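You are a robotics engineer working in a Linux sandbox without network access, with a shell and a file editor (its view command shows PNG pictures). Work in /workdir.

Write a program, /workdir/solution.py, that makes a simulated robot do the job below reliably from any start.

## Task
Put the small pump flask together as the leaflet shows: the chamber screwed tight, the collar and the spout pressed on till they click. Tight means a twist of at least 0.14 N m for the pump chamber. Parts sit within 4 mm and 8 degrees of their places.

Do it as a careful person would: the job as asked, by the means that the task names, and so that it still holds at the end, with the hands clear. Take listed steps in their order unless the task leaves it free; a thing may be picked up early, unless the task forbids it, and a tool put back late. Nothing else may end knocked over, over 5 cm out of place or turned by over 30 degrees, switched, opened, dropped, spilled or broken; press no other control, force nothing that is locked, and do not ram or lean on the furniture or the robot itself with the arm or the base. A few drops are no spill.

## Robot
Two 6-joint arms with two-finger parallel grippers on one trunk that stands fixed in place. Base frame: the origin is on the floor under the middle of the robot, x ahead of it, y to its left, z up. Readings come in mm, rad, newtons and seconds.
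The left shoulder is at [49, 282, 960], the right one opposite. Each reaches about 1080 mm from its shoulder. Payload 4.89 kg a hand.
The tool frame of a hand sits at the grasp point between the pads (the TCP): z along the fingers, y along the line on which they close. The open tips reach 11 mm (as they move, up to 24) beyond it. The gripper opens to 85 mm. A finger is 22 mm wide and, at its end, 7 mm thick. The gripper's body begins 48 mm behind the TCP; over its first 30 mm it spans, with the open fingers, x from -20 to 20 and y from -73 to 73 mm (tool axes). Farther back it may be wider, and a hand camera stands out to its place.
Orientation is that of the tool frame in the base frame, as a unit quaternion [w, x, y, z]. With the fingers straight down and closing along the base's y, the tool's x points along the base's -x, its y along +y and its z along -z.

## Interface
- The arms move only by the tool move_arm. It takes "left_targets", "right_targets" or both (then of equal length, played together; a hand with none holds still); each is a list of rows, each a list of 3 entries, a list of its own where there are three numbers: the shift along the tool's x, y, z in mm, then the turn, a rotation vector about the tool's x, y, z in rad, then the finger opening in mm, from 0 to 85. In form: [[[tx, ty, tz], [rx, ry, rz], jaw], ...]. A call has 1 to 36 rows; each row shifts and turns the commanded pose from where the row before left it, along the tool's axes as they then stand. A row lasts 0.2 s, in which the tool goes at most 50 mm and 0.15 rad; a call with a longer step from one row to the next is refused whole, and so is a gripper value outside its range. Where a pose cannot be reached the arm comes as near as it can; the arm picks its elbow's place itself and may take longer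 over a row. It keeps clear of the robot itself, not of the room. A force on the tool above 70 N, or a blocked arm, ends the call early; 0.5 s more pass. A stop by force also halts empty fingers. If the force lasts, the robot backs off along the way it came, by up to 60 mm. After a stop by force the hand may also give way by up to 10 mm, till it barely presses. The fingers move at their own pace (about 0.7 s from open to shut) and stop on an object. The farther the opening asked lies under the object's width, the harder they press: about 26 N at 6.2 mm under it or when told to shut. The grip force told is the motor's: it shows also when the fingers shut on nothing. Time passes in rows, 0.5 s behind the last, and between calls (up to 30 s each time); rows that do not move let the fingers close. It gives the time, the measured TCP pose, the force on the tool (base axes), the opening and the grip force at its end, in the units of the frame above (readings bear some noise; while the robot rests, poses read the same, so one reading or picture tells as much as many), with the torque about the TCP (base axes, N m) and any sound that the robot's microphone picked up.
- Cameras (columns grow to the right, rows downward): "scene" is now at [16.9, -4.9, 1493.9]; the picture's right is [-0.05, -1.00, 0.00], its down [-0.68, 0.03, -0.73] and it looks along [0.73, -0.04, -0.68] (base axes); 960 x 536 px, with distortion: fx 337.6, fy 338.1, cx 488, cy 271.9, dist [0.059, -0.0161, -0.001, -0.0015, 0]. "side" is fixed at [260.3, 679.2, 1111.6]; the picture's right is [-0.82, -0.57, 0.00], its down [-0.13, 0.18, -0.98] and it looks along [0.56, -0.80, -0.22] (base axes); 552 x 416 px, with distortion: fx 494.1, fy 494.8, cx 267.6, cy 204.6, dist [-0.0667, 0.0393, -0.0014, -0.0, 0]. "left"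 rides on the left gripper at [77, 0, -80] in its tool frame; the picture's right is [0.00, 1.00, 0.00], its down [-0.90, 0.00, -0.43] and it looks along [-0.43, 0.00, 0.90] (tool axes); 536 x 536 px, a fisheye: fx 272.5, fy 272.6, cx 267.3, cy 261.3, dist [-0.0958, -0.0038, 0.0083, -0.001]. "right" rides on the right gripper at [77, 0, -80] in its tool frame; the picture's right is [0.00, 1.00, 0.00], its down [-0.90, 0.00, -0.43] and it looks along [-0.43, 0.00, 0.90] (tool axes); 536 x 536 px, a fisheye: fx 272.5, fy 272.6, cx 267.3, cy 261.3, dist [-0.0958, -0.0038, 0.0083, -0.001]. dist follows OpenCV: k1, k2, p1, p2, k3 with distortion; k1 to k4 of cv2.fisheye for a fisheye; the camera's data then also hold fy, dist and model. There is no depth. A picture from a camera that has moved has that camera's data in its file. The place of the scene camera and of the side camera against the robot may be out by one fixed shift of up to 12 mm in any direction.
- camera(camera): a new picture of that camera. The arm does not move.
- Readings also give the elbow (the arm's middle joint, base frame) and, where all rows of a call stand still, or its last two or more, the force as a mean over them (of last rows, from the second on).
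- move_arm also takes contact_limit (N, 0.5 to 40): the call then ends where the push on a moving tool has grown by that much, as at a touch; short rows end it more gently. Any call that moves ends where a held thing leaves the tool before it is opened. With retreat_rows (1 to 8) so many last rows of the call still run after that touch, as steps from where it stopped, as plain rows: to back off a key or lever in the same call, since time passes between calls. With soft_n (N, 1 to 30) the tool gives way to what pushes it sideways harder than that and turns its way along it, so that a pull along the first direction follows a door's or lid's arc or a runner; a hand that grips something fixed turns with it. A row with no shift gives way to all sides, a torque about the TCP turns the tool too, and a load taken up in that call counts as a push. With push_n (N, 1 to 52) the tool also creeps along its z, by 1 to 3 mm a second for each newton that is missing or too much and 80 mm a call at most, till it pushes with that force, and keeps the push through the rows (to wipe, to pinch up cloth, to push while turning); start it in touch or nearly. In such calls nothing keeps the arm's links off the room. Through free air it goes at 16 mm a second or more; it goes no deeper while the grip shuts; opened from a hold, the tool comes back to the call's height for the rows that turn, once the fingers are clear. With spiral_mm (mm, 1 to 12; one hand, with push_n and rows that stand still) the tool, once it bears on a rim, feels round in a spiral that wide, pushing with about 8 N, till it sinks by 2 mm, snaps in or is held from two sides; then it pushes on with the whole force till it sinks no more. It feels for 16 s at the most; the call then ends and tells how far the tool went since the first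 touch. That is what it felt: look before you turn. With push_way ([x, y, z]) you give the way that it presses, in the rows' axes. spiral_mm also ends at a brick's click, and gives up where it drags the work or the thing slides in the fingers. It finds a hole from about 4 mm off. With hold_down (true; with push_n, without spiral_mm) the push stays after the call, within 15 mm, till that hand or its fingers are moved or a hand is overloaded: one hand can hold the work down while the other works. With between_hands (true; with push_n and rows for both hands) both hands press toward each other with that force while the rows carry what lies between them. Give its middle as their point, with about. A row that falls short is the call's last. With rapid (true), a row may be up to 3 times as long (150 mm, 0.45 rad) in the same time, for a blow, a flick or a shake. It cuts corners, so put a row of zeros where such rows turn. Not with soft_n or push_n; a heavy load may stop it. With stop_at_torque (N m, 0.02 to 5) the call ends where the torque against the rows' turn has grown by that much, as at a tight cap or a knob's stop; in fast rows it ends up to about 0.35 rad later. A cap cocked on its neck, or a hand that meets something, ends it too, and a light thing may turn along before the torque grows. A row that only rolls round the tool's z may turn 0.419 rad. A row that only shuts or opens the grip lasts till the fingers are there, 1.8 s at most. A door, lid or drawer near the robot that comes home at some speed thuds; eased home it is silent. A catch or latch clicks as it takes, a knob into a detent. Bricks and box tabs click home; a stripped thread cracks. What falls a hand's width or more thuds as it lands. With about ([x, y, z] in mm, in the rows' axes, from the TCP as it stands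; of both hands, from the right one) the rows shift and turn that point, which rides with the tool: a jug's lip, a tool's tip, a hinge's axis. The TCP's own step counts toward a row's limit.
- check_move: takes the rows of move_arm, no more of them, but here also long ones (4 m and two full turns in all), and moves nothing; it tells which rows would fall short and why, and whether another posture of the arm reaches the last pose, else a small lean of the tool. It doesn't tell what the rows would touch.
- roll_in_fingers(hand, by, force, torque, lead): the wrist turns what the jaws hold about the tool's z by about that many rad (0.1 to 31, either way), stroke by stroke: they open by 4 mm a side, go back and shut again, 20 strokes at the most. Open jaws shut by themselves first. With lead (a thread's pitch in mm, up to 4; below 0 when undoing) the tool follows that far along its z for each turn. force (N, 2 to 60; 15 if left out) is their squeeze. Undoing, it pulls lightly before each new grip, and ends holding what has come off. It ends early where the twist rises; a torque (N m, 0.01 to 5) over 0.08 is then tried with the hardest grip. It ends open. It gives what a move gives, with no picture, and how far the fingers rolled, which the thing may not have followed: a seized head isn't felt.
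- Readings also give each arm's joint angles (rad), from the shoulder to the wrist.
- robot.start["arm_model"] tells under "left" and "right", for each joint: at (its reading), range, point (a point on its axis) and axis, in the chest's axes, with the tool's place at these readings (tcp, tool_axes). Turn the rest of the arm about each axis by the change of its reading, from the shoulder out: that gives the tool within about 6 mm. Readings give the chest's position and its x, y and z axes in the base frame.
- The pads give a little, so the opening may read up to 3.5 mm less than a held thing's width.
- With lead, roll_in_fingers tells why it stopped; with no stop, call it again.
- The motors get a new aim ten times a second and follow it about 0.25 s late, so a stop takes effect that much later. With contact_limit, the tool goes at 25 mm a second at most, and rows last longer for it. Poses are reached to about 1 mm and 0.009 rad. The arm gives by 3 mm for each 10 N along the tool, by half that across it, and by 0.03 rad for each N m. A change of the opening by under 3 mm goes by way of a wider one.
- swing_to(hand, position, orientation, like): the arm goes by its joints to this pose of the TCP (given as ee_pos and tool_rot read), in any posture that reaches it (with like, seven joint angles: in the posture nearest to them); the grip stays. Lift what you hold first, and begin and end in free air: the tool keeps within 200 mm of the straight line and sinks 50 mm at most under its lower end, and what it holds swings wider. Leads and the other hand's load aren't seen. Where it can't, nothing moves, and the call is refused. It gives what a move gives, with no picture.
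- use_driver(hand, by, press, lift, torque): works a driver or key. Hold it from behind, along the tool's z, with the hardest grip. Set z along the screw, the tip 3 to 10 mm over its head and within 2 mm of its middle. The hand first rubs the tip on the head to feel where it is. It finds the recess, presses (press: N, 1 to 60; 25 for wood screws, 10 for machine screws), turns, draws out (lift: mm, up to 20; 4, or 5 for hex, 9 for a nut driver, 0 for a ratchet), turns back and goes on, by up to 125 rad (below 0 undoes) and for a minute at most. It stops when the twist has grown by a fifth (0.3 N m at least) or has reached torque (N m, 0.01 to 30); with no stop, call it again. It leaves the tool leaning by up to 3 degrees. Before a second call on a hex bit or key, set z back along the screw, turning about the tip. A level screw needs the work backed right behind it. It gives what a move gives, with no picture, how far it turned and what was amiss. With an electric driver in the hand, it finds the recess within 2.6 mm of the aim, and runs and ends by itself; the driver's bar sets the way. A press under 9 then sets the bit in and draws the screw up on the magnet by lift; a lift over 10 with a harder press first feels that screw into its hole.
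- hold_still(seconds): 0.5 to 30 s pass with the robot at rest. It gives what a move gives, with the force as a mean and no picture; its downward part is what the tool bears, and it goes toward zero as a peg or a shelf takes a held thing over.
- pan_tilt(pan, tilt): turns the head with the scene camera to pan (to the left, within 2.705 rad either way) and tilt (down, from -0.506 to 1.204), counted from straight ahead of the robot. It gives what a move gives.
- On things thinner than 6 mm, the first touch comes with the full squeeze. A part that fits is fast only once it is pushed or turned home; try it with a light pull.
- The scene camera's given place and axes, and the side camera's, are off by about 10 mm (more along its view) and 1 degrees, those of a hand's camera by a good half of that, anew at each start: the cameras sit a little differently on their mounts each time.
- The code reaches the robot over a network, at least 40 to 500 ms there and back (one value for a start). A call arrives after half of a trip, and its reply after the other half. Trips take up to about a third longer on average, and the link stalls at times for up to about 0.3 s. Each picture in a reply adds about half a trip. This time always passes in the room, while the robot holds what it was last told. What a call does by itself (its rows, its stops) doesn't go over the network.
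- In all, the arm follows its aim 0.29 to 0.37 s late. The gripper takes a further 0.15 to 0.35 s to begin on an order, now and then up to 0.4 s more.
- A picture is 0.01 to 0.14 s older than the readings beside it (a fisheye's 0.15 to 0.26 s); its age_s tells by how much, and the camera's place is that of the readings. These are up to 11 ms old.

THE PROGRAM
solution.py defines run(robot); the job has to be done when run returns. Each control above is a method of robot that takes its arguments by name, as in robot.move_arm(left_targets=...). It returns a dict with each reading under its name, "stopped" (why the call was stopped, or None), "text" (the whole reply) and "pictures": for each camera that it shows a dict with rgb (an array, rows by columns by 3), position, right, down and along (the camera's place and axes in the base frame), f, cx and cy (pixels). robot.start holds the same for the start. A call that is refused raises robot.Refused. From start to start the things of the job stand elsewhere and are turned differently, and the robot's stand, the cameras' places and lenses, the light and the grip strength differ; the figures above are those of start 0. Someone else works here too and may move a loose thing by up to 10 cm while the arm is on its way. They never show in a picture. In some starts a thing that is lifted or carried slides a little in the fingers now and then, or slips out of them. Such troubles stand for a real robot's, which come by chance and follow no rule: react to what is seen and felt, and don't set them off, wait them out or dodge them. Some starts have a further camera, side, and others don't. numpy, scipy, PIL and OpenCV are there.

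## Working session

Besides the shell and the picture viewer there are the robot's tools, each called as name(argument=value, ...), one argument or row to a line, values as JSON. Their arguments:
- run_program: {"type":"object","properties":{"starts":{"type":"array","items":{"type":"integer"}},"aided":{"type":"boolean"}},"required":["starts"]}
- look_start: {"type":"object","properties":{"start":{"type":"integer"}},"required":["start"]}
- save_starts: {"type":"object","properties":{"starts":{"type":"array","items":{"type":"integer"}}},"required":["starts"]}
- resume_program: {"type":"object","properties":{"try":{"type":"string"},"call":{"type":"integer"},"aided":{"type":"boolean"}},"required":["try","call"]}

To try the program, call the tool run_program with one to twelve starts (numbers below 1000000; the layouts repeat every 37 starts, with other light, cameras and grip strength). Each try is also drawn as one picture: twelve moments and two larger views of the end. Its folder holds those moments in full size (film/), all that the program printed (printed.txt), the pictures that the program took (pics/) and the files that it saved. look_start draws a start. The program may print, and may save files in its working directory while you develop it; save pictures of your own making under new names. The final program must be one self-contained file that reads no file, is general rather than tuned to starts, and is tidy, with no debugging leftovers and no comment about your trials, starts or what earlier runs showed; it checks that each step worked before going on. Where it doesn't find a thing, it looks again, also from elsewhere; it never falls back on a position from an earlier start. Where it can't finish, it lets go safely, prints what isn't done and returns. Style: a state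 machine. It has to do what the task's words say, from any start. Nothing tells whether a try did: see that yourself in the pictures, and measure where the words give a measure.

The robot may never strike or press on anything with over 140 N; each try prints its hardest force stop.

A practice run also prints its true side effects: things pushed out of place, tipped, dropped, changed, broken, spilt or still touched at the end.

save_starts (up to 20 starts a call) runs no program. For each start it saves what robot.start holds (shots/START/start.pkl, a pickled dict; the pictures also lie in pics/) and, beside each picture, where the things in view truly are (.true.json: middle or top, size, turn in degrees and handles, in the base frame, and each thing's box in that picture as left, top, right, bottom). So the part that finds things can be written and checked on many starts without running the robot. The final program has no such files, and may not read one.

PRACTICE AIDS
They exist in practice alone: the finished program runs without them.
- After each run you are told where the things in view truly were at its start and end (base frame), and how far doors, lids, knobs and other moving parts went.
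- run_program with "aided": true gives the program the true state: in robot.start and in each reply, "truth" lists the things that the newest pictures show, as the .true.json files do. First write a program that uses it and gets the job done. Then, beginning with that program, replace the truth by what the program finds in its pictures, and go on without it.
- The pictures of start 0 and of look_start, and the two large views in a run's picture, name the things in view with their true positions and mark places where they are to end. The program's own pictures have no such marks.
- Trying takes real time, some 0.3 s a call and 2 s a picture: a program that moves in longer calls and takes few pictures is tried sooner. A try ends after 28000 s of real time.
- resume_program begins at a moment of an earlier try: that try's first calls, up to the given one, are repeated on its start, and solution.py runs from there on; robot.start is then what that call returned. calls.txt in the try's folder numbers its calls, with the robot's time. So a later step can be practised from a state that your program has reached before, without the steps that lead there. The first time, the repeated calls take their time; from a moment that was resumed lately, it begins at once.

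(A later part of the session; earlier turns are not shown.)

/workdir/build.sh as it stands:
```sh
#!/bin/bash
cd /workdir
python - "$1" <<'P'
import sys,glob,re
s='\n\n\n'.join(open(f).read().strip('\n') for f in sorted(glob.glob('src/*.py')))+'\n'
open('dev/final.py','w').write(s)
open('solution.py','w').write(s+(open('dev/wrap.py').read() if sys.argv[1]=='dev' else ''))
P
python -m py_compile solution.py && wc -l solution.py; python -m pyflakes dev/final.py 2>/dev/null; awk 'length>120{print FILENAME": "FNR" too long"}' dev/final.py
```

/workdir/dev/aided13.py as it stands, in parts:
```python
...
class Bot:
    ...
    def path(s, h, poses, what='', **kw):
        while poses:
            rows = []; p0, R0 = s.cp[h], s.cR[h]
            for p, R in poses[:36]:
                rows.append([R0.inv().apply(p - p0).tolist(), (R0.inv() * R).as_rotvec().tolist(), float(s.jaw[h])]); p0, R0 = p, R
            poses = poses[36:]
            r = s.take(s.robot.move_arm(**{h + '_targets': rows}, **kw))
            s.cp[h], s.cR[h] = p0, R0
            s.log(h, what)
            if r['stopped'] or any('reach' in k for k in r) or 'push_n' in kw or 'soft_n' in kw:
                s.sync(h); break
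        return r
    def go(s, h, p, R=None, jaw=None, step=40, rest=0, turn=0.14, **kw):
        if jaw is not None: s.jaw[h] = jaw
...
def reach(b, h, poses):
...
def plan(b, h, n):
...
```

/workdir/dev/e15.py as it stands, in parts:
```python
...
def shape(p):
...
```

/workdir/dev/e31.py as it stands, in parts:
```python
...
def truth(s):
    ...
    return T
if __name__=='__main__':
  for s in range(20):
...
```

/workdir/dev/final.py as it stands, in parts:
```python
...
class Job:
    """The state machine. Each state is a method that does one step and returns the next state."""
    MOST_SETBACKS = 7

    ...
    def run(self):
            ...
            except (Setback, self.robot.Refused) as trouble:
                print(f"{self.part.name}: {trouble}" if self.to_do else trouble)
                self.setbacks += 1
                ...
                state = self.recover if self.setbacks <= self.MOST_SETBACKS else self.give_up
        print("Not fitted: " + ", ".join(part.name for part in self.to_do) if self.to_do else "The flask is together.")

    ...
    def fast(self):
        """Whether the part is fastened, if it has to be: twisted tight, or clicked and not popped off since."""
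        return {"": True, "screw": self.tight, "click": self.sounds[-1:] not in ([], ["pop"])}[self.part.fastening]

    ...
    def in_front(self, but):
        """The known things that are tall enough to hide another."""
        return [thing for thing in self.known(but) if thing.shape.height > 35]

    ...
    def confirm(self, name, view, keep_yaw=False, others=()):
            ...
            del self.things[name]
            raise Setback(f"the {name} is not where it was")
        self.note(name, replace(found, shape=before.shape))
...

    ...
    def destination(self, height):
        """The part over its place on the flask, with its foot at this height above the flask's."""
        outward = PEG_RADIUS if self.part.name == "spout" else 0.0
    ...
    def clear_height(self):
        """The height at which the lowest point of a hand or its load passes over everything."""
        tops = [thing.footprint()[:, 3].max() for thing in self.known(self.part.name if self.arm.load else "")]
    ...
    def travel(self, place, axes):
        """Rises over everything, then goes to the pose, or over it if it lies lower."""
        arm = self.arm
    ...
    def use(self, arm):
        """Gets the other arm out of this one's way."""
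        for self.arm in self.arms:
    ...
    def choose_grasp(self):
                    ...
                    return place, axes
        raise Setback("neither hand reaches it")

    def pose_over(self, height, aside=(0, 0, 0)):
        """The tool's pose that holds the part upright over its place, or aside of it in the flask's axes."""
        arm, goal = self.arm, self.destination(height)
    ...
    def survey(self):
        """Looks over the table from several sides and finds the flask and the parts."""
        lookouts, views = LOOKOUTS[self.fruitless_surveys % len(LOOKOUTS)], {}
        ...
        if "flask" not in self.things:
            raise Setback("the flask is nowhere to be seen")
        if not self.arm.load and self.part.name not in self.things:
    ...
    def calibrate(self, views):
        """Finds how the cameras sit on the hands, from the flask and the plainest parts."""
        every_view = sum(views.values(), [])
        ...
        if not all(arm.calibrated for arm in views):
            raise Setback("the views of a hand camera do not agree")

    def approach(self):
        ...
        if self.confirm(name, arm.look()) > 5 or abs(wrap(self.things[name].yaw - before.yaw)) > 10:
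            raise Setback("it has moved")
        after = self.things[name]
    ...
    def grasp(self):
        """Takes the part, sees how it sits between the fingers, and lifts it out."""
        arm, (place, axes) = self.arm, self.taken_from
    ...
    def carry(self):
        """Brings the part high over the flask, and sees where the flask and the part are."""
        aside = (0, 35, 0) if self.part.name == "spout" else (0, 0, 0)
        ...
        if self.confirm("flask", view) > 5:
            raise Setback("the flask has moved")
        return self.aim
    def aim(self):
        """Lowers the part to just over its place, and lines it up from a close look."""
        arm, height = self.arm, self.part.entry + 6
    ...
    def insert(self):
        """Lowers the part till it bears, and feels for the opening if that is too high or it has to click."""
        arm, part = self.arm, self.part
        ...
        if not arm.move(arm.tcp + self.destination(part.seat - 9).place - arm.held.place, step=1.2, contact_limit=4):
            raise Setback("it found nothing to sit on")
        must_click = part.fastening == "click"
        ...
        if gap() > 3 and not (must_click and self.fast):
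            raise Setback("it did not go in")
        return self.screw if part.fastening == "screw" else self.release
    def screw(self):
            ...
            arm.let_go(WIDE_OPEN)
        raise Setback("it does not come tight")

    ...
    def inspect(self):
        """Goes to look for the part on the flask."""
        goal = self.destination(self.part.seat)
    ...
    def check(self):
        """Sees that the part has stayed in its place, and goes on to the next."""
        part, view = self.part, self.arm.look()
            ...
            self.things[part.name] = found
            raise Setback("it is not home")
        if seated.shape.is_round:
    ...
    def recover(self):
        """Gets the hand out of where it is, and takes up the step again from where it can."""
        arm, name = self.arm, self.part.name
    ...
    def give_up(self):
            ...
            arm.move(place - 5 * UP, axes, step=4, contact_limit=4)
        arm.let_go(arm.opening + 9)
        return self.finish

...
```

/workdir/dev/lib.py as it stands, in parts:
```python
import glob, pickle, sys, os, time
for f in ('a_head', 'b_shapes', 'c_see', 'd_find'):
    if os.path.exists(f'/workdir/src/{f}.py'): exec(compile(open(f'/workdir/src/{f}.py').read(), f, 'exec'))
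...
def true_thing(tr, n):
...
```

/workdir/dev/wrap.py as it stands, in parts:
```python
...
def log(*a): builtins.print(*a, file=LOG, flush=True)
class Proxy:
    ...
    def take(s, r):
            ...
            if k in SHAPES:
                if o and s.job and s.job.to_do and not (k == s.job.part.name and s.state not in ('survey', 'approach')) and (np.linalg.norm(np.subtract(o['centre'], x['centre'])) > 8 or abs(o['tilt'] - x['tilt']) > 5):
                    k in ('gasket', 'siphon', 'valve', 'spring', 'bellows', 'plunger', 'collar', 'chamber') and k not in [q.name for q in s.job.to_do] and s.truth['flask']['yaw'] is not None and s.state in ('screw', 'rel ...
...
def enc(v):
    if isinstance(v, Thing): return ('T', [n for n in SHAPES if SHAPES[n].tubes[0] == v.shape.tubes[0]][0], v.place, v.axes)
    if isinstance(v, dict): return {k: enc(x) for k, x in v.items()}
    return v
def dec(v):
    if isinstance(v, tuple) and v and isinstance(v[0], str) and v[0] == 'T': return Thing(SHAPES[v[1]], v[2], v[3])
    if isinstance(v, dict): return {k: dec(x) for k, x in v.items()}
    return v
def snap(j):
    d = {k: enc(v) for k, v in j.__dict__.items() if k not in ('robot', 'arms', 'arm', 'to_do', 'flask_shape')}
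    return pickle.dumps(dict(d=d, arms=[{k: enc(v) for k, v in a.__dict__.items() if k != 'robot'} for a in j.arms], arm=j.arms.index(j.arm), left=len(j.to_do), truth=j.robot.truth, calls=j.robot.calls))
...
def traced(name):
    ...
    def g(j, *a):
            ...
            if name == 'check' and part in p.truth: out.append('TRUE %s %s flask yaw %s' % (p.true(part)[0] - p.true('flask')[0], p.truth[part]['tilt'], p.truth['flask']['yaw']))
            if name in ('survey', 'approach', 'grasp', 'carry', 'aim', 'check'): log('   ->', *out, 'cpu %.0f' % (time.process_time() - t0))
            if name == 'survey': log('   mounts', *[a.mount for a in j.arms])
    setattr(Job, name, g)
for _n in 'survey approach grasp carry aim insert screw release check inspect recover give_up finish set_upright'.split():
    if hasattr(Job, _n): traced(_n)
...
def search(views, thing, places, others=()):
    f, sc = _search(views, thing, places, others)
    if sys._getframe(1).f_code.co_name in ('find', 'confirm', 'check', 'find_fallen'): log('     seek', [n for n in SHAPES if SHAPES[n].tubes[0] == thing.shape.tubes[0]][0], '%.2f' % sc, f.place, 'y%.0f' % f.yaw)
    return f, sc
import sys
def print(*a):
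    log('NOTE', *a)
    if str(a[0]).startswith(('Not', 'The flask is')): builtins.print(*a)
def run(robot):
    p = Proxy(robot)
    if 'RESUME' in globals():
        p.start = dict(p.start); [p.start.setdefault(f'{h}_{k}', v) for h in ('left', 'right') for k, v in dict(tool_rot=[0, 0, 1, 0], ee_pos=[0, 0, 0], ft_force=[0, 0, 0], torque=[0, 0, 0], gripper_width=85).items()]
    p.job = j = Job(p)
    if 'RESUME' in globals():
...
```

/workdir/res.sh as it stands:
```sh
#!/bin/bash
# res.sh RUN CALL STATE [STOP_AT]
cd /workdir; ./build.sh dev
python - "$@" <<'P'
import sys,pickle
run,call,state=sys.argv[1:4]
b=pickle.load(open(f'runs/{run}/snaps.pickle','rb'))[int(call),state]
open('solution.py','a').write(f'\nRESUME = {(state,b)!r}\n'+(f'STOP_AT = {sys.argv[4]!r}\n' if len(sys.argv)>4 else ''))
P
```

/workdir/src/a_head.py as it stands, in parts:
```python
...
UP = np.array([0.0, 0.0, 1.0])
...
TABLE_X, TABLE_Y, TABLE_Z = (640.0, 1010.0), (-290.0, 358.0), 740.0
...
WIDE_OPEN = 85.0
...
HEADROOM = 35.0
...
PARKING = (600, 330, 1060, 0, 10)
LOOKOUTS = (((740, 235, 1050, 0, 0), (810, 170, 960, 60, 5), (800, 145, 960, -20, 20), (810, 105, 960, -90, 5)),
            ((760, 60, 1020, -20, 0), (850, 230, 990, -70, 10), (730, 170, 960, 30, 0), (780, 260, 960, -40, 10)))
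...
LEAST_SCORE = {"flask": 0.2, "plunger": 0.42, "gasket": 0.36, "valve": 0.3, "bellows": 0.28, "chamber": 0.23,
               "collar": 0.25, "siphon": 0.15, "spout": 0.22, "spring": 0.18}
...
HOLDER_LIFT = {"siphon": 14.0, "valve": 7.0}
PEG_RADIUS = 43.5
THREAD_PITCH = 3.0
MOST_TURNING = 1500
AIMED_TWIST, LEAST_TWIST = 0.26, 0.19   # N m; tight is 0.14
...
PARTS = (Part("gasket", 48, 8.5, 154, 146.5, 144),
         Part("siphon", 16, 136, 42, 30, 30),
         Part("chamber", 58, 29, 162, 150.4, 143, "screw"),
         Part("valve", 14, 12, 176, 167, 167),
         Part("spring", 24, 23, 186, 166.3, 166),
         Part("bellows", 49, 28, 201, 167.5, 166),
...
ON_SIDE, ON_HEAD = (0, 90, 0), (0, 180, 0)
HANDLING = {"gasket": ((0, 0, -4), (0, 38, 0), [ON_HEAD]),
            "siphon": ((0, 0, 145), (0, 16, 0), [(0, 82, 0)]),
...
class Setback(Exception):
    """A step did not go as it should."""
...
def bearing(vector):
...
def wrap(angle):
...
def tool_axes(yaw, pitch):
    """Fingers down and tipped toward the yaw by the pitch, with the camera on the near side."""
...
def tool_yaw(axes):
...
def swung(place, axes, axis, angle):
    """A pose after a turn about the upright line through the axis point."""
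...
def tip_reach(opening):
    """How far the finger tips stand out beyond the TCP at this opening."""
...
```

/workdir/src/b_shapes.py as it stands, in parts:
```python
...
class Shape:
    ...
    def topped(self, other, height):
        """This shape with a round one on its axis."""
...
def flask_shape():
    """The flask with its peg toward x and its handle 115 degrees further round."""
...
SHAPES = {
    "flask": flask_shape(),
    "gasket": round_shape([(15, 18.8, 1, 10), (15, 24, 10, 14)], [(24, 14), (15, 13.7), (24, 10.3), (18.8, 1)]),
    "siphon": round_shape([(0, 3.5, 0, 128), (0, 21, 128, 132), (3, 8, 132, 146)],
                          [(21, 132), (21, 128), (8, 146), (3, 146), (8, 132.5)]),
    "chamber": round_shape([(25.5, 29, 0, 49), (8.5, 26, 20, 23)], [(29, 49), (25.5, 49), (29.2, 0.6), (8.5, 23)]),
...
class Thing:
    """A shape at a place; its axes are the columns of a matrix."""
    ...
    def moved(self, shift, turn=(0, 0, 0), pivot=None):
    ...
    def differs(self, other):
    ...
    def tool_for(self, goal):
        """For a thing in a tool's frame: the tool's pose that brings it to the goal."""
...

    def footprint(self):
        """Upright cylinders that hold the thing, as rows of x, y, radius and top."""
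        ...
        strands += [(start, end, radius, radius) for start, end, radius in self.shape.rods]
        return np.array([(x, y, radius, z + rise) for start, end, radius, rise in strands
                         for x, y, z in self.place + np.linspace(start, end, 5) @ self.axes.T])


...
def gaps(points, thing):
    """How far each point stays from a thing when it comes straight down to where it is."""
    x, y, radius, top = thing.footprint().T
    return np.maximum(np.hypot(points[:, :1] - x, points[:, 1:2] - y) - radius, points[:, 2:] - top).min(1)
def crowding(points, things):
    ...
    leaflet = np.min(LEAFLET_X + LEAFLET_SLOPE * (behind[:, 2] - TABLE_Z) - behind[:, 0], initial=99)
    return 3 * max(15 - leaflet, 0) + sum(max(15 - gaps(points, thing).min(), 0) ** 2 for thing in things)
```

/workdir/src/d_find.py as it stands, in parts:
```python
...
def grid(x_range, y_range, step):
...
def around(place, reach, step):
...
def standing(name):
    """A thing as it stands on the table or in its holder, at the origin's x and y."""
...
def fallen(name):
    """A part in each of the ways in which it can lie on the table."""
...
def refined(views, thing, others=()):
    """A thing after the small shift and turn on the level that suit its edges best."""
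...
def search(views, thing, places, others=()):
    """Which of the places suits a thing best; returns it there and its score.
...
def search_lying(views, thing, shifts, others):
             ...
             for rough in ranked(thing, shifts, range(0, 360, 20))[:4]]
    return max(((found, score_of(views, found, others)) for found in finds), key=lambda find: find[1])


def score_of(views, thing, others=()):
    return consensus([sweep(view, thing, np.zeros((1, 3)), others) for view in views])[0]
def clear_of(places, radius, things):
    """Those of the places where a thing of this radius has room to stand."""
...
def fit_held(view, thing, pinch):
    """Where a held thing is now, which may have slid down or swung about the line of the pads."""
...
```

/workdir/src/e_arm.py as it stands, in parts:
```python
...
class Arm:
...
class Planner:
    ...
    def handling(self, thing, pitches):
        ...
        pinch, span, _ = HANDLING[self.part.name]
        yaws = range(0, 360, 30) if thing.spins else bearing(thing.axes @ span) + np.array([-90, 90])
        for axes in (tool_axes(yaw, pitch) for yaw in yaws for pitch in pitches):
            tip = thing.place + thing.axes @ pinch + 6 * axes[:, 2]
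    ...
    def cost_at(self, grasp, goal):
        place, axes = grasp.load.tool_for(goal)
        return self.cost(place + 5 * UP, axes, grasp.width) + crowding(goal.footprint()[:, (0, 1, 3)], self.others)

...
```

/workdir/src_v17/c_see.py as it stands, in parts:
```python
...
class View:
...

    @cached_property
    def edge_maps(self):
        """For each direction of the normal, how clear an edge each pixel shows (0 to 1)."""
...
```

```bash
cd /workdir && cat > src/f_job.py <<'P'

# --------------------------------------------------------------------------------------
# The job

@dataclass
class Progress:
    """What has happened in the present step of the leaflet."""
    setbacks: int = 0
    fruitless_surveys: int = 0
    astray: bool = False        # the part may have fallen
    tight: bool = False
    failed: list = field(default_factory=list)   # the tool's poses in grasps that came to nothing
    origin: Thing = None        # where the part was taken from


class Job:
    """The state machine. Each state is a method that does one step and returns the next state."""
    MOST_SETBACKS = 9

    def __init__(self, robot):
        self.robot = robot
        self.sounds = []
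        self.arms = [Arm(robot, side, self.sounds) for side in ("right", "left")]
        self.arm = self.arms[0]
        self.to_do, self.step = list(PARTS), Progress()
        self.flask_shape = SHAPES["flask"]
        self.things, self.holders = {}, {}
        self.plan = None

    def run(self):
        state = self.survey
        while state:
            try:
                state = state()
            except (Setback, self.robot.Refused) as trouble:
                print(f"{self.part.name}: {trouble}" if self.to_do else trouble)
                self.step.setbacks += 1
                self.step.astray |= isinstance(trouble, Slip)
                if state in (self.give_up, self.finish):
                    break
                state = self.recover if self.step.setbacks <= self.MOST_SETBACKS else self.give_up
        print("Not fitted: " + ", ".join(part.name for part in self.to_do) if self.to_do else "The flask is together.")

    # What is known

    @property
    def part(self):
        return self.to_do[0]

    @property
    def flask(self):
        return self.things["flask"]

    @property
    def fast(self):
        """Whether the part is fastened, if it has to be: twisted tight, or clicked and not popped off since."""
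        return {"": True, "screw": self.step.tight, "click": self.sounds[-1:] not in ([], ["pop"])}[self.part.fastening]

    def on_flask(self, thing):
        return np.linalg.norm(thing.place - self.destination(self.part.bears).place) < 25

    def known(self, but=""):
        return [thing for group in (self.things, self.holders) for name, thing in group.items() if name != but]

    def in_front(self, but):
        """The known things that are tall enough to hide another."""
        return [thing for thing in self.known(but) if thing.shape.height > 35]

    def note(self, name, thing):
        self.things[name] = thing
        if name in HOLDER_LIFT and thing.is_upright and not self.step.astray and thing.place[2] < TABLE_Z + 20:
            self.holders[name] = Thing(SHAPES[name + " holder"], thing.place - HOLDER_LIFT[name] * UP)

    def poses_of(self, name):
        """The ways in which a thing may be on the table. The flask may have the present part on it."""
        if name == "flask":
            shapes = [self.flask_shape]
            if self.step.origin and SHAPES[self.part.name].is_round:
                shapes.append(self.flask_shape.topped(SHAPES[self.part.name], self.part.seat))
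            return [Thing(shape, TABLE_Z * UP) for shape in shapes]
        return [standing(name)] + (fallen(name) if self.step.astray and name == self.part.name else [])

    def find(self, name, views, places):
        """Looks for a thing at these places; what was known of it is forgotten."""
        self.things.pop(name, None)
        places = clear_of(places, min(SHAPES[name].radius, 8) if self.step.astray else SHAPES[name].radius,
                          self.known(name) if name != "flask" else [])
        if len(places):
            found, score = best_of(views, self.poses_of(name), places, self.in_front(name))
            if score > LEAST_SCORE[name]:
                self.note(name, replace(found, shape=self.flask_shape) if name == "flask" else found)

    def confirm(self, name, view, keep_yaw=False, others=()):
        """Finds a thing again near where it was, and tells whether it has moved."""
        before = self.things.pop(name)
        poses = [Thing(before.shape.core, before.place, before.axes) if keep_yaw else before]
        if name != "flask" and not self.on_flask(before):
            poses += [pose for pose in self.poses_of(name) if not np.allclose(pose.axes[2], before.axes[2], atol=0.1)]
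        others = [*others, *self.in_front(name)] + ([self.arm.held] if self.arm.load else [])
        found, score = best_of([view], poses, around(before.heart, 30, 1.5), others)
        if score < LEAST_SCORE[name]:
            raise Setback(f"the {name} is not where it was")
        self.note(name, replace(found, shape=before.shape))
        return found.differs(before)

    def confirm_load(self, view):
        arm = self.arm
        pinch = arm.tcp + (tip_reach(self.part.width) - 6) * arm.axes[:, 2]
        arm.hold(fit_held(view, arm.held, pinch)[0])

    def destination(self, height):
        """The part over its place on the flask, with its foot at this height above the flask's."""
        outward = PEG_RADIUS if self.part.name == "spout" else 0.0
        return Thing(SHAPES[self.part.name], self.flask.place + self.flask.axes @ (outward, 0, height), self.flask.axes)

    # Ways through the air

    def clear_height(self):
        """The height at which the lowest point of a hand or its load passes over everything."""
        tops = [thing.footprint()[:, 3].max() for thing in self.known()]
        return max([*tops, TABLE_Z + self.flask_shape.height, TABLE_Z + 160]) + HEADROOM

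    def above(self, place, load):
        """The point at or over a place at which the TCP, with this load, passes over everything."""
        return np.append(place[:2], max(place[2], self.clear_height() + max(25, np.linalg.norm(load.place) if load else 0)))

    def travel(self, place, axes):
        """Rises over everything, then goes to the pose, or over it if it lies lower."""
        arm = self.arm
        if self.above(arm.tcp, arm.load)[2] > arm.tcp[2] + 5:
            arm.move(self.above(arm.tcp, arm.load), step=20)
        arm.move(self.above(place, arm.load), axes, rest=2)

    def park(self):
        if not self.arm.parked:
            self.travel(*self.arm.pose(*PARKING))
            self.arm.parked = True

    def use(self, arm):
        """Gets the other arm out of this one's way."""
        for self.arm in self.arms:
            if self.arm is not arm:
                self.park()
        self.arm = arm

    def pose_over(self, height, aside=(0, 0, 0), load=None):
        """The tool's pose that holds the part upright over its place, or aside of it in the flask's axes."""
        goal, load = self.destination(height), load or self.arm.load
        goal = goal.moved(goal.axes @ aside)
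        if goal.spins:
            goal = goal.moved(0, (0, 0, self.arm.ahead(goal.place) - tool_yaw(load.tool_for(goal)[1])))
        return load.tool_for(goal)

    def choose_grasp(self):
        """The cheapest grasp of either hand for which the part and where it goes are within reach."""
        thing, others = self.things[self.part.name], self.known(self.part.name)
        options = [grasp for arm in self.arms for grasp in Planner(arm, self.part, others, self.step.failed).options(thing)]
        for grasp in sorted(options, key=lambda grasp: grasp.cost - 3 * (grasp.arm is self.arm))[:80]:
            if grasp.cost == math.inf:
                break
            self.use(grasp.arm)
            place, axes = grasp.load.tool_for(thing)
            way = [(self.above(place, grasp.load), axes), (place, axes)]
            if grasp.goal:
                way += [step.load.tool_for(grasp.goal) for step in (grasp, grasp.sequel) if step]
            else:
                way.append(self.pose_over(self.clear_height() - TABLE_Z + 12, load=grasp.load))
            if self.arm.can_reach(way):
                return grasp
        raise Setback("neither hand reaches it")

    def put_down(self, goal):
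        """Lowers the held part onto the table till it bears, lets go and rises."""
        arm = self.arm
        place, axes = arm.load.tool_for(goal)
        self.travel(place, axes)
        if not arm.move(place + 20 * UP, axes, step=5, contact_limit=4):
            arm.move(place - 6 * UP, axes, step=1.5, contact_limit=3)
        arm.let_go(arm.opening + 12)
        self.things[self.part.name] = goal
        arm.move(arm.tcp + 50 * UP, step=8)

    # The states

    def survey(self):
        """Looks over the table from several sides and finds the flask and the parts."""
        lookouts, views = LOOKOUTS[self.step.fruitless_surveys % len(LOOKOUTS)], {}
        self.step.fruitless_surveys += 1
        for arm in [self.arm] if self.arm.load else self.arms:
            self.use(arm)
            arm.jaw, views[arm] = 0.0 if arm.load else WIDE_OPEN, []
            for lookout in lookouts:
                self.travel(*arm.pose(*lookout))
                views[arm].append(arm.look())
        if not all(arm.calibrated for arm in views):
            self.calibrate(views)
        every_view = sum(views.values(), [])
        self.find("flask", every_view, grid(TABLE_X, TABLE_Y, 4))
        if "flask" not in self.things:
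            raise Setback("the flask is nowhere to be seen")
        if not self.arm.load:
            self.find_parts(every_view)
        self.step.fruitless_surveys = 0
        return self.carry if self.arm.load else self.approach

    def calibrate(self, views):
        """Finds how the cameras sit on the hands, from the flask and the plainest parts."""
        every_view = sum(views.values(), [])
        for view in every_view:
            view.set_mount(np.zeros(6))
        tracks = track_plain_parts(every_view)
        for arm in views:
            arm.mount = rough_mount(views[arm], tracks)
        self.things.clear()
        self.find("flask", every_view, grid(TABLE_X, TABLE_Y, 4))
        for name, track in tracks.items():
            if track:
                self.find(name, every_view, around(np.median([seen.place for seen in track.values()], 0), 30, 2.5))
        for arm in views:
            arm.mount, agreement = fine_mount(views[arm], self.things, arm.mount)
            arm.calibrated = agreement > 0.45
        if not all(arm.calibrated for arm in views):
            raise Setback("the views of a hand camera do not agree")

    def find_parts(self, views):
        """Sees which of the later parts are still where they were, and searches the table for the rest."""
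        self.things.pop(self.part.name, None)
        names = [name for name in LEAST_SCORE if name in [part.name for part in self.to_do]]
        for name in names:
            if name in self.things:
                self.find(name, views, around(self.things[name].heart, 12, 2))
        for name in names:
            if name not in self.things:
                self.find(name, views, grid(TABLE_X, TABLE_Y, 2 + SHAPES[name].radius / 30))
        if self.part.name not in self.things:
            self.step.astray = True
            raise Setback("it is nowhere on the table")

    def approach(self):
        """Chooses a grasp, goes over the part, and sees that it is still there."""
        name = self.part.name
        if name not in self.things:
            return self.survey
        for _ in range(3):
            self.plan = self.choose_grasp()
            self.arm.jaw = self.plan.width + (9 if self.on_flask(self.things[name]) else 14)
            self.travel(*self.plan.load.tool_for(self.things[name]))
            if not self.confirm(name, self.arm.look()):
                return self.descend
        raise Setback("it is never where it seemed to be")

    def descend(self):
        """Comes down to just over the part, and has a close look at it."""
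        place, axes = self.plan.load.tool_for(self.things[self.part.name])
        self.step.failed.append((place, axes))
        self.arm.creep(place + 55 * UP, axes)
        if self.confirm(self.part.name, self.arm.look()):
            raise Setback("it has moved")
        return self.grasp

    def grasp(self):
        """Takes the part, sees how it sits between the fingers, and lifts it out."""
        arm, thing = self.arm, self.things[self.part.name]
        place, axes = self.plan.load.tool_for(thing)
        arm.creep(place + 30 * UP, axes)
        arm.creep(place, axes, step=3)
        arm.grip(self.plan.width, 3 if thing.is_upright else 6)
        self.step.failed.pop()
        self.step.origin = self.things.pop(self.part.name)
        view, others = arm.look(), [self.flask] if self.on_flask(thing) else []
        if thing.spins:
            thing = search([view], thing, around(thing.heart, 6, 1), others)[0]
        arm.hold(refined([view], thing, others))
        if self.part.fastening and self.on_flask(thing):
            return self.insert
        arm.move(arm.tcp + 15 * UP, step=3)
        arm.move(arm.tcp + 45 * UP, step=10)
        return self.carry

    def carry(self):
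        """Brings the part high over the flask, and sees where the flask and the part are."""
        aside = (0, 35, 0) if self.part.name == "spout" else (0, 0, 0)
        pose = self.pose_over(self.clear_height() - TABLE_Z, aside)
        if self.plan.goal or not self.arm.can_reach([pose]):
            return self.set_down
        self.travel(*pose)
        view = self.arm.look()
        self.confirm_load(view)
        if self.confirm("flask", view):
            raise Setback("the flask has moved")
        return self.aim

    def set_down(self):
        """Puts the part where it can be taken better, or back if this grasp does not reach the flask."""
        self.put_down(self.plan.goal or self.step.origin)
        self.step.setbacks += 1
        return self.approach if self.step.setbacks <= self.MOST_SETBACKS else self.give_up

    def aim(self):
        """Lowers the part to just over its place, and lines it up from a close look."""
        arm, height = self.arm, self.part.entry + 6
        aside = (15, 0, 0) if self.part.name == "spout" else (0, 0, 0)
        self.travel(*self.pose_over(height, aside))
        arm.creep(*self.pose_over(height, aside))
        arm.creep(*self.pose_over(height), step=2)
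        view = arm.look()
        self.confirm_load(view)
        if self.confirm("flask", view, keep_yaw=True):
            raise Setback("the flask has moved")
        arm.creep(*self.pose_over(height - 3), step=1)
        return self.insert

    def insert(self):
        """Lowers the part till it bears, and feels for the opening if that is too high or it has to click."""
        arm, part = self.arm, self.part

        def gap():
            return arm.held.place[2] - TABLE_Z - part.bears

        self.sounds.clear()
        if not arm.move(arm.tcp + self.destination(part.seat - 9).place - arm.held.place, step=1.2, contact_limit=4):
            raise Setback("it found nothing to sit on")
        must_click = part.fastening == "click"
        if not self.fast if must_click else gap() > 2.5:
            arm.stay(push_n=14 if must_click else 7, spiral_mm=3, push_way=(-UP @ arm.axes).tolist())
        if gap() > 3 and not (must_click and self.fast):
            raise Setback("it did not go in")
        return self.screw if part.fastening == "screw" else self.release

    def screw(self):
        """Turns the chamber home in strokes as wide as the arm can make, till the twist rises."""
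        arm, axis = self.arm, self.flask.place
        middle = swung(arm.tcp, arm.axes, axis, arm.ahead(axis) - tool_yaw(arm.axes))
        stroke = next((angle for angle in (120, 90, 60)
                       if arm.can_reach([swung(*middle, axis, end) for end in (angle / 2, 0, -angle / 2)])), 40)
        place, axes = swung(*middle, axis, stroke / 2)
        for done in range(0, MOST_TURNING, stroke):
            arm.let_go(WIDE_OPEN)
            sunk = min(THREAD_PITCH * done / 360, self.part.bears - self.part.seat)
            arm.move(place - sunk * UP, axes)
            arm.move(place - sunk * UP, axes, rest=1)
            arm.grip(self.part.width)
            arm.move(arm.tcp - 3 * UP, step=2, rest=1)
            poses = [swung(arm.tcp - THREAD_PITCH * angle / 360 * UP, arm.axes, axis, -angle)
                     for angle in range(5, stroke + 1, 5)]
            if (arm.follow(poses, stop_at_torque=0.14) or arm.twist(axis) > LEAST_TWIST) and self.tighten(axis):
                return self.release
        raise Setback("it does not come tight")

    def tighten(self, axis):
        """Presses down so that the flask stays put and turns on in small steps; tells whether the twist came."""
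        arm, twists = self.arm, [0.0, 0.0]
        for angle in (0, *[-2] * 8):
            place, axes = swung(arm.tcp, arm.axes, axis, angle)
            arm.move(place + (arm.force - 12 * UP) * (0.15, 0.15, 0.45), axes, step=3, rest=2)
            twists.append(arm.twist(axis))
            if np.mean(twists[-2:]) > AIMED_TWIST:
                break
        self.step.tight = np.mean(twists[-2:]) > LEAST_TWIST
        arm.move(arm.tcp + 0.45 * max(arm.force[2], 0) * UP, step=3)
        return self.step.tight

    def release(self):
        arm = self.arm
        arm.let_go(self.part.width + 9)
        arm.move(arm.tcp + 50 * UP, step=8, rest=2)
        return self.check

    def inspect(self):
        """Goes to look for the part on the flask."""
        goal = self.destination(self.part.seat)
        self.arm.jaw = WIDE_OPEN
        self.travel(goal.place + (self.part.bite + 70) * UP, tool_axes(self.arm.ahead(goal.place), 25))
        return self.check

    def check(self):
        """Sees that the part has stayed in its place, and goes on to the next."""
        part, view = self.part, self.arm.look()
        self.confirm("flask", view, keep_yaw=True, others=[self.destination(part.seat)])
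        seated = self.destination(part.seat)
        found, score = search([view], seated, around(seated.heart, 10, 1), [self.flask])
        askew = abs(wrap(found.yaw - seated.yaw))
        fastened = bool(part.fastening) and self.fast
        if score < LEAST_SCORE[part.name] * (0.6 if fastened else 1) or (askew > 30 and not fastened):
            print(f"{part.name}: it is not on the flask")
            self.step.astray = True
            return self.survey
        if not (fastened if part.fastening else np.linalg.norm(found.place - seated.place) < 3.2):
            self.things[part.name] = found
            raise Setback("it is not home")
        if seated.shape.is_round:
            self.flask_shape = self.flask_shape.topped(seated.shape, part.seat)
            self.note("flask", replace(self.flask, shape=self.flask_shape))
        self.to_do.pop(0)
        self.sounds.clear()
        self.step = Progress()
        return self.approach if self.to_do else self.finish

    def recover(self):
        """Gets the hand out of where it is, and takes up the step again from where it can."""
        arm, name = self.arm, self.part.name
        if not arm.load:
            arm.let_go(max(arm.opening, arm.opening + 9 if arm.jaw == 0 else 0))
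        if arm.move(arm.tcp + 45 * UP, step=3, contact_limit=8) and arm.load:
            return self.release
        if "flask" not in self.things:
            return self.survey
        if arm.load:
            return self.carry
        if name in self.things:
            return self.approach if self.on_flask(self.things[name]) else self.survey
        return self.inspect if self.step.origin else self.survey

    def give_up(self):
        """Puts back what the hand holds."""
        if self.arm.load:
            self.put_down(self.step.origin)
        self.arm.let_go(self.arm.opening + 9)
        return self.finish

    def finish(self):
        self.park()


def run(robot):
    Job(robot).run()
P
python - <<'P'
def sub(f,a,b,n=1):
    s=open(f).read(); assert s.count(a)>=1,(f,a); open(f,'w').write(s.replace(a,b) if n==0 else s.replace(a,b,n))
sub('/workdir/src/d_find.py','''def score_of(views''','''def best_of(views, poses, places, others):
    """Searches for a thing in each of its poses; the first is preferred where two suit about as well."""
    finds = [search(views, pose, places, others) for pose in poses]
    return max(finds, key=lambda find: find[1] * (1.1 if find is finds[0] else 1))


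def score_of(views''')
f='/workdir/dev/wrap.py'
sub(f,"""    if isinstance(v, dict): return {k: enc(x) for k, x in v.items()}
""","""    if isinstance(v, dict): return {k: enc(x) for k, x in v.items()}
    if isinstance(v, Arm): return ('A', v.side)
    if isinstance(v, (Grasp, Progress)): return ('C', type(v).__name__, enc(v.__dict__))
""")
sub(f,"""    if isinstance(v, dict): return {k: dec(x) for k, x in v.items()}
""","""    if isinstance(v, dict): return {k: dec(x) for k, x in v.items()}
    if isinstance(v, tuple) and v and isinstance(v[0], str) and v[0] == 'A': return JOB.arms[v[1] == 'left']
    if isinstance(v, tuple) and v and isinstance(v[0], str) and v[0] == 'C': return globals()[v[1]](**dec(v[2]))
""")
sub(f,"p.job = j = Job(p)","global JOB; JOB = p.job = j = Job(p)")
sub(f,"'survey approach grasp carry aim insert screw release check inspect recover give_up finish set_upright'","'survey approach descend grasp carry set_down aim insert screw release check inspect recover give_up finish'")
sub(f,"if name in ('survey', 'approach', 'grasp', 'carry', 'aim', 'check')","if name in ('survey', 'approach', 'descend', 'grasp', 'carry', 'aim', 'check', 'set_down')")
sub(f,"in ('find', 'confirm', 'check', 'find_fallen'): log('     seek', [n for n in SHAPES if SHAPES[n].tubes[0] == thing.shape.tubes[0]][0], '%.2f' % sc, f.place, 'y%.0f' % f.yaw)","in ('<listcomp>', 'best_of', 'check'): log('     seek', [n for n in SHAPES if SHAPES[n].tubes[0] == thing.shape.tubes[0]][0], '%.2f' % sc, f.place, 'y%.0f' % f.yaw, '' if f.is_upright else 'axis %s' % f.axes[:, 2])")
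sub(f,"s.state not in ('survey', 'approach'))","s.state not in ('survey', 'approach', 'descend'))")
sub(f,"import sys\n","""import sys
_choose = Job.choose_grasp
def choose(j):
    g = _choose(j); place, axes = g.load.tool_for(j.things[j.part.name])
    log('   plan', g.arm.side, place, 'y%.0f p%.0f' % (tool_yaw(axes), -math.degrees(math.asin(-axes[2, 0]))), 'cost %.0f' % g.cost, *(['goal', g.goal.place, 'y%.0f' % g.goal.yaw, g.goal.axes[:, 2]] if g.goal else []))
    return g
Job.choose_grasp = choose
""")
P
./build.sh dev; python --version
```

```text
1448 solution.py
dev/final.py: 1043 too long
dev/final.py: 1075 too long
Python 3.13.15
```

```bash
cd /workdir && cat > dev/ed.py <<'P'
def sub(f,a,b,n=1):
    f='/workdir/'+(f if '/' in f else 'src/'+dict(a='a_head',b='b_shapes',c='c_see',d='d_find',e='e_arm',f='f_job')[f]+'.py')
    s=open(f).read(); assert s.count(a)>=1,(f,a); assert n==0 or s.count(a)==1,('many',f,a); open(f,'w').write(s.replace(a,b))
P
PYTHONPATH=dev python - <<'P'
from ed import sub
sub('a','(0, 38, 0)','(0, 43, 0)')
sub('e','''        yaws = range(0, 360, 30) if thing.spins else bearing(thing.axes @ span) + np.array([-90, 90])
''','''        across = np.cross(UP, thing.axes[:, 2]) if thing.shape.is_round else thing.axes @ span
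        yaws = range(0, 360, 30) if thing.spins else bearing(across) + np.array([-90, 90])
''')
sub('d','''    return max(((found, score_of(views, found, others)) for found in finds), key=lambda find: find[1])
''','''    return max(((found, score_of(views, found, others)) for found in finds),
               key=lambda find: find[1] * (1 if find[0].differs(thing) else 1.1))
''')
sub('f','''        if not arm.load:
            arm.let_go(max(arm.opening, arm.opening + 9 if arm.jaw == 0 else 0))
''','''        if arm.jaw == 0 and not arm.load:
            arm.let_go(arm.opening + 9)
''')
sub('f','''        arm.let_go(self.part.width + 9)
''','''        arm.let_go(arm.opening + 9)
''')
sub('f','''        return np.append(place[:2], max(place[2], self.clear_height() + max(25, np.linalg.norm(load.place) if load else 0)))
''','''        hanging = max(25, np.linalg.norm(load.place) if load else 0)
        return np.append(place[:2], max(place[2], self.clear_height() + hanging))
''')
sub('f','''        options = [grasp for arm in self.arms for grasp in Planner(arm, self.part, others, self.step.failed).options(thing)]
''','''        options = [grasp for arm in self.arms
                   for grasp in Planner(arm, self.part, others, self.step.failed).options(thing)]
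''')
P
export OMP_NUM_THREADS=1; ./build.sh dev; cat > dev/e33.py <<'P'
import sys; sys.path.insert(0,'/workdir/dev')
exec(open('/workdir/dev/e31.py').read().replace("__name__=='__main__'","0"))
exec(open('/workdir/src/e_arm.py').read())
class R: start={f'{h}_{k}':v for h in ('left','right') for k,v in dict(tool_rot=[0,0,1,0],ee_pos=[0,0,0],ft_force=[0,0,0],torque=[0,0,0],gripper_width=85).items()}
arms=[Arm(R,s,[]) for s in ('right','left')]
def world(s):
    T=truth(s); things={n:true_thing(T,n) for n in LEAST_SCORE}
    hold={n:Thing(SHAPES[n+' holder'],things[n].place-HOLDER_LIFT[n]*UP) for n in HOLDER_LIFT}
    return things,hold
if __name__=='__main__':
  for s in range(20):
    things,hold=world(s); out=[]; t0=time.time()
    for part in PARTS:
        th=things.pop(part.name); others=[*things.values(),*[h for n,h in hold.items() if n!=part.name]]
        g=min((g for a in arms for g in Planner(a,part,others,[]).options(th)),key=lambda g:g.cost)
        place,axes=g.load.tool_for(th)
        out.append('%s %s y%.0f p%.0f c%.0f%s'%(part.name[:3],g.arm.side[0],tool_yaw(axes),-math.degrees(math.asin(-axes[2,0])),g.cost,' ->%s y%.0f'%(g.goal.place[:2],g.goal.yaw) if g.goal else ''))
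        if part.name!='spout': things['flask'].shape=things['flask'].shape.topped(th.shape,part.seat)
    print(s,'|'.join(out),'%.1fs'%(time.time()-t0))
P
python dev/e33.py
```

```text
1452 solution.py
0 gas l y-25 p-20 c31|sip l y-13 p-20 c36|cha l y-34 p-20 c40|val l y-17 p-20 c33|spr r y24 p-20 c29|bel r y20 p-20 c35|plu r y17 p-20 c30|col r y13 p-20 c39|spo l y-78 p-20 c42 19.5s
1 gas l y-25 p-20 c33|sip l y-14 p-20 c37|cha l y-20 p-20 c38|val l y-20 p-20 c29|spr r y27 p-20 c32|bel r y20 p-20 c35|plu r y16 p-20 c31|col r y15 p-20 c39|spo l y-61 p-20 c38 19.2s
2 gas l y-56 p-20 c35|sip l y-11 p-20 c35|cha l y-18 p-20 c38|val l y-15 p-20 c31|spr r y14 p-20 c34|bel r y19 p-20 c36|plu r y16 p-20 c30|col r y30 p-20 c43|spo l y-69 p-40 c96 18.2s
3 gas l y-24 p-20 c34|sip l y-11 p-20 c37|cha l y-17 p-20 c40|val l y-17 p-20 c31|spr r y27 p-20 c31|bel r y50 p-20 c44|plu r y17 p-20 c29|col r y15 p-20 c38|spo l y-63 p-30 c48 15.9s
4 gas l y-28 p-20 c34|sip l y-14 p-20 c36|cha l y-50 p-20 c42|val l y-15 p-20 c30|spr r y23 p-20 c33|bel r y21 p-20 c36|plu r y18 p-20 c29|col r y14 p-20 c40|spo l y-82 p-20 c41 17.0s
5 gas l y-25 p-20 c32|sip l y-13 p-20 c37|cha l y-50 p-20 c43|val l y-17 p-20 c29|spr r y24 p-20 c31|bel r y19 p-20 c35|plu r y18 p-20 c29|col r y15 p-20 c40|spo l y-84 p-30 c55 16.8s
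6 gas l y-25 p-20 c33|sip l y-11 p-20 c37|cha l y-18 p-20 c39|val l y-17 p-20 c33|spr r y22 p-20 c30|bel r y20 p-20 c35|plu r y15 p-20 c30|col r y19 p-20 c40|spo l y-51 p-20 c38 16.9s
7 gas l y-32 p-20 c34|sip l y-13 p-20 c38|cha l y-34 p-20 c42|val l y-15 p-20 c29|spr r y25 p-20 c32|bel r y19 p-20 c37|plu r y17 p-20 c32|col r y14 p-20 c41|spo r y12 p-20 c174 ->[705.5 -74.5] y162 16.4s
8 gas l y-27 p-20 c32|sip l y-10 p-20 c37|cha l y-34 p-20 c40|val l y-16 p-20 c31|spr r y28 p-20 c34|bel r y19 p-20 c36|plu r y17 p-20 c31|col r y16 p-20 c40|spo l y-98 p-20 c44 16.1s
9 gas l y-27 p-20 c33|sip l y-13 p-20 c35|cha l y-21 p-20 c36|val l y-20 p-20 c28|spr r y10 p-20 c34|bel r y22 p-20 c35|plu r y17 p-20 c31|col r y15 p-20 c40|spo l y-63 p-20 c39 16.3s
10 gas l y-24 p-20 c32|sip l y-12 p-20 c35|cha l y-50 p-20 c42|val l y-17 p-20 c31|spr r y22 p-20 c31|bel r y21 p-20 c35|plu r y15 p-20 c32|col r y14 p-20 c37|spo l y-63 p-30 c54 16.0s
11 gas l y-40 p-20 c33|sip l y-12 p-20 c36|cha l y-19 p-20 c37|val l y-17 p-20 c32|spr r y28 p-20 c33|bel r y20 p-20 c35|plu r y19 p-20 c29|col r y14 p-20 c37|spo l y-78 p-20 c39 16.3s
12 gas l y-27 p-20 c34|sip l y-14 p-20 c37|cha l y-50 p-20 c43|val l y-14 p-20 c32|spr r y22 p-20 c33|bel r y21 p-20 c36|plu r y17 p-20 c33|col r y31 p-20 c43|spo l y-117 p-20 c48 16.1s
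13 gas l y-28 p-20 c31|sip l y-11 p-20 c37|cha l y-49 p-20 c43|val l y-19 p-20 c31|spr r y25 p-20 c33|bel r y19 p-20 c38|plu r y14 p-20 c32|col r y13 p-20 c38|spo r y-1 p-20 c173 ->[ 705.5 -119.5] y179 17.0s
14 gas l y-9 p-20 c32|sip l y-13 p-20 c37|cha l y-36 p-20 c40|val l y-17 p-20 c30|spr r y23 p-20 c29|bel r y20 p-20 c36|plu r y17 p-20 c29|col r y13 p-20 c36|spo l y-50 p-20 c36 17.0s
15 gas l y-55 p-20 c34|sip l y-10 p-20 c36|cha l y-65 p-20 c44|val l y-18 p-20 c30|spr r y28 p-20 c33|bel r y20 p-20 c36|plu r y19 p-20 c30|col r y13 p-20 c39|spo l y-69 p-20 c37 17.0s
16 gas l y-53 p-20 c35|sip l y-12 p-20 c36|cha l y-19 p-20 c36|val l y-18 p-20 c29|spr r y17 p-20 c34|bel r y19 p-20 c38|plu r y18 p-20 c30|col r y12 p-20 c39|spo r y12 p-20 c168 ->[ 705.5 -149.5] y162 16.8s
17 gas l y-24 p-20 c32|sip l y-12 p-20 c36|cha l y-50 p-20 c42|val l y-14 p-20 c31|spr r y25 p-20 c31|bel r y35 p-20 c39|plu r y19 p-20 c30|col r y15 p-20 c36|spo l y-94 p-20 c42 16.0s
18 gas l y-26 p-20 c35|sip l y-12 p-20 c37|cha l y-34 p-20 c41|val l y-18 p-20 c34|spr r y24 p-20 c35|bel r y18 p-20 c36|plu r y15 p-20 c31|col r y13 p-20 c39|spo l y-92 p-20 c43 17.0s
19 gas l y-26 p-20 c34|sip l y-12 p-20 c36|cha l y-35 p-20 c39|val l y-19 p-20 c29|spr r y23 p-20 c31|bel r y17 p-20 c35|plu r y15 p-20 c31|col r y13 p-20 c41|spo l y-98 p-20 c43 16.1s
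```

```bash
cd /workdir && PYTHONPATH=dev python - <<'P'
from ed import sub
sub('b','''    def footprint(self):''','''    @cached_property
    def footprint(self):''')
sub('b','''        return np.array([(x, y, radius, z + rise) for start, end, radius, rise in strands
                         for x, y, z in self.place + np.linspace(start, end, 5) @ self.axes.T])
''','''        rows = []
        for *ends, radius, rise in strands:
            start, end = self.place + np.array(ends) @ self.axes.T
            count = 2 + int(math.dist(start[:2], end[:2]) / 8)
            rows += [(x, y, radius, z + rise) for x, y, z in np.linspace(start, end, count)]
        return np.array(rows)

    @property
    def top(self):
        return self.footprint[:, 3].max()
''')
sub('b','thing.footprint().T','thing.footprint.T')
sub('b','''    return 3 * max(15 - leaflet, 0) + sum(max(15 - gaps(points, thing).min(), 0) ** 2 for thing in things)
''','''    nearest = [gaps(points[points[:, 2] < thing.top + 15], thing).min(initial=15) for thing in things]
    return 3 * max(15 - leaflet, 0) + np.sum((15 - np.array(nearest)) ** 2)
''')
sub('d','thing.footprint()','thing.footprint')
sub('e','goal.footprint()','goal.footprint')
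sub('f','''        tops = [thing.footprint()[:, 3].max() for thing in self.known()]
        return max([*tops, TABLE_Z + self.flask_shape.height, TABLE_Z + 160]) + HEADROOM
''','''        return max(TABLE_Z + self.flask_shape.height, TABLE_Z + 160, *(thing.top for thing in self.known())) + HEADROOM
''')
sub('dev/wrap.py',"-math.degrees(math.asin(-axes[2, 0]))","math.degrees(math.asin(-axes[2, 0]))")
sub('dev/e33.py',"things['flask'].shape=things['flask'].shape.topped(th.shape,part.seat)","things['flask']=replace(things['flask'],shape=things['flask'].shape.topped(th.shape,part.seat))")
P
export OMP_NUM_THREADS=1; python dev/e33.py | sed -n '3p;8p;14p'; ./res.sh 017_start11 94 screw
```

```text
2 gas l y-56 p-20 c35|sip l y-11 p-20 c35|cha l y-18 p-20 c38|val l y-15 p-20 c31|spr r y14 p-20 c34|bel r y19 p-20 c36|plu r y16 p-20 c30|col r y30 p-20 c43|spo l y-69 p-40 c96 5.9s
7 gas l y-32 p-20 c34|sip l y-13 p-20 c38|cha l y-34 p-20 c42|val l y-15 p-20 c29|spr r y25 p-20 c32|bel r y19 p-20 c37|plu r y17 p-20 c32|col r y14 p-20 c41|spo r y12 p-20 c174 ->[705.5 -74.5] y162 5.6s
13 gas l y-28 p-20 c31|sip l y-11 p-20 c37|cha l y-49 p-20 c43|val l y-19 p-20 c31|spr r y25 p-20 c33|bel r y19 p-20 c38|plu r y14 p-20 c32|col r y13 p-20 c38|spo r y-1 p-20 c173 ->[ 705.5 -119.5] y179 5.3s
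1461 solution.py
```

resume_program(
  try="017_start11",
  call=94,
  aided=true,
)

```text
start 11: the program ran to its end; ended at 801 s after 215 calls; force stops 0; side effects: none; picture: runs/018_start11/film.png
truly, at the start (base frame, mm): small pump flask middle [823.0, -9.0, 817.0], turned -81.0 degrees; neck gasket middle [705.0, 126.0, 747.0], turned -70.0 degrees; short siphon middle [848.0, 259.0, 827.0], turned -67.0 degrees; air valve middle [762.0, 200.0, 756.0], turned -78.0 degrees; pump spring middle [720.0, -64.0, 757.0], turned -71.0 degrees; pump bellows middle [805.0, -143.0, 760.0], turned -74.0 degrees; red plunger middle [704.0, -202.0, 752.0], turned -88.0 degrees; pump chamber middle [848.0, 147.0, 764.0], turned -73.0 degrees; top collar middle [860.0, -223.0, 751.0], turned -102.0 degrees; flask spout middle [692.0, 39.0, 751.0], turned -168.0 degrees; wooden valve holder middle [762.0, 200.0, 748.0], turned -78.0 degrees
truly, at the end (base frame, mm): small pump flask middle [821.0, -10.0, 817.0], turned -90.0 degrees; neck gasket middle [821.0, 9.0, 891.0], turned -71.0 degrees; short siphon middle [821.0, 9.0, 843.0], turned -92.0 degrees; air valve middle [822.0, 9.0, 916.0], turned -89.0 degrees; pump spring middle [821.0, 9.0, 924.0], turned -70.0 degrees; pump bellows middle [820.0, 8.0, 926.0], turned -66.0 degrees; red plunger middle [820.0, 8.0, 954.0], turned -78.0 degrees; pump chamber middle [820.0, 8.0, 907.0], turned 83.0 degrees; top collar middle [820.0, 8.0, 943.0], turned -87.0 degrees; flask spout middle [757.0, 8.0, 891.0], turned -89.0 degrees; wooden valve holder middle [761.0, 200.0, 748.0], turned -78.0 degrees; new seal middle [780.0, 440.0, 744.0], turned 180.0 degrees; black thumb nut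 middle [745.0, 530.0, 747.0], turned 180.0 degrees; wooden siphon holder middle [848.0, 259.0, 770.0], turned -67.0 degrees
The flask is together.
```

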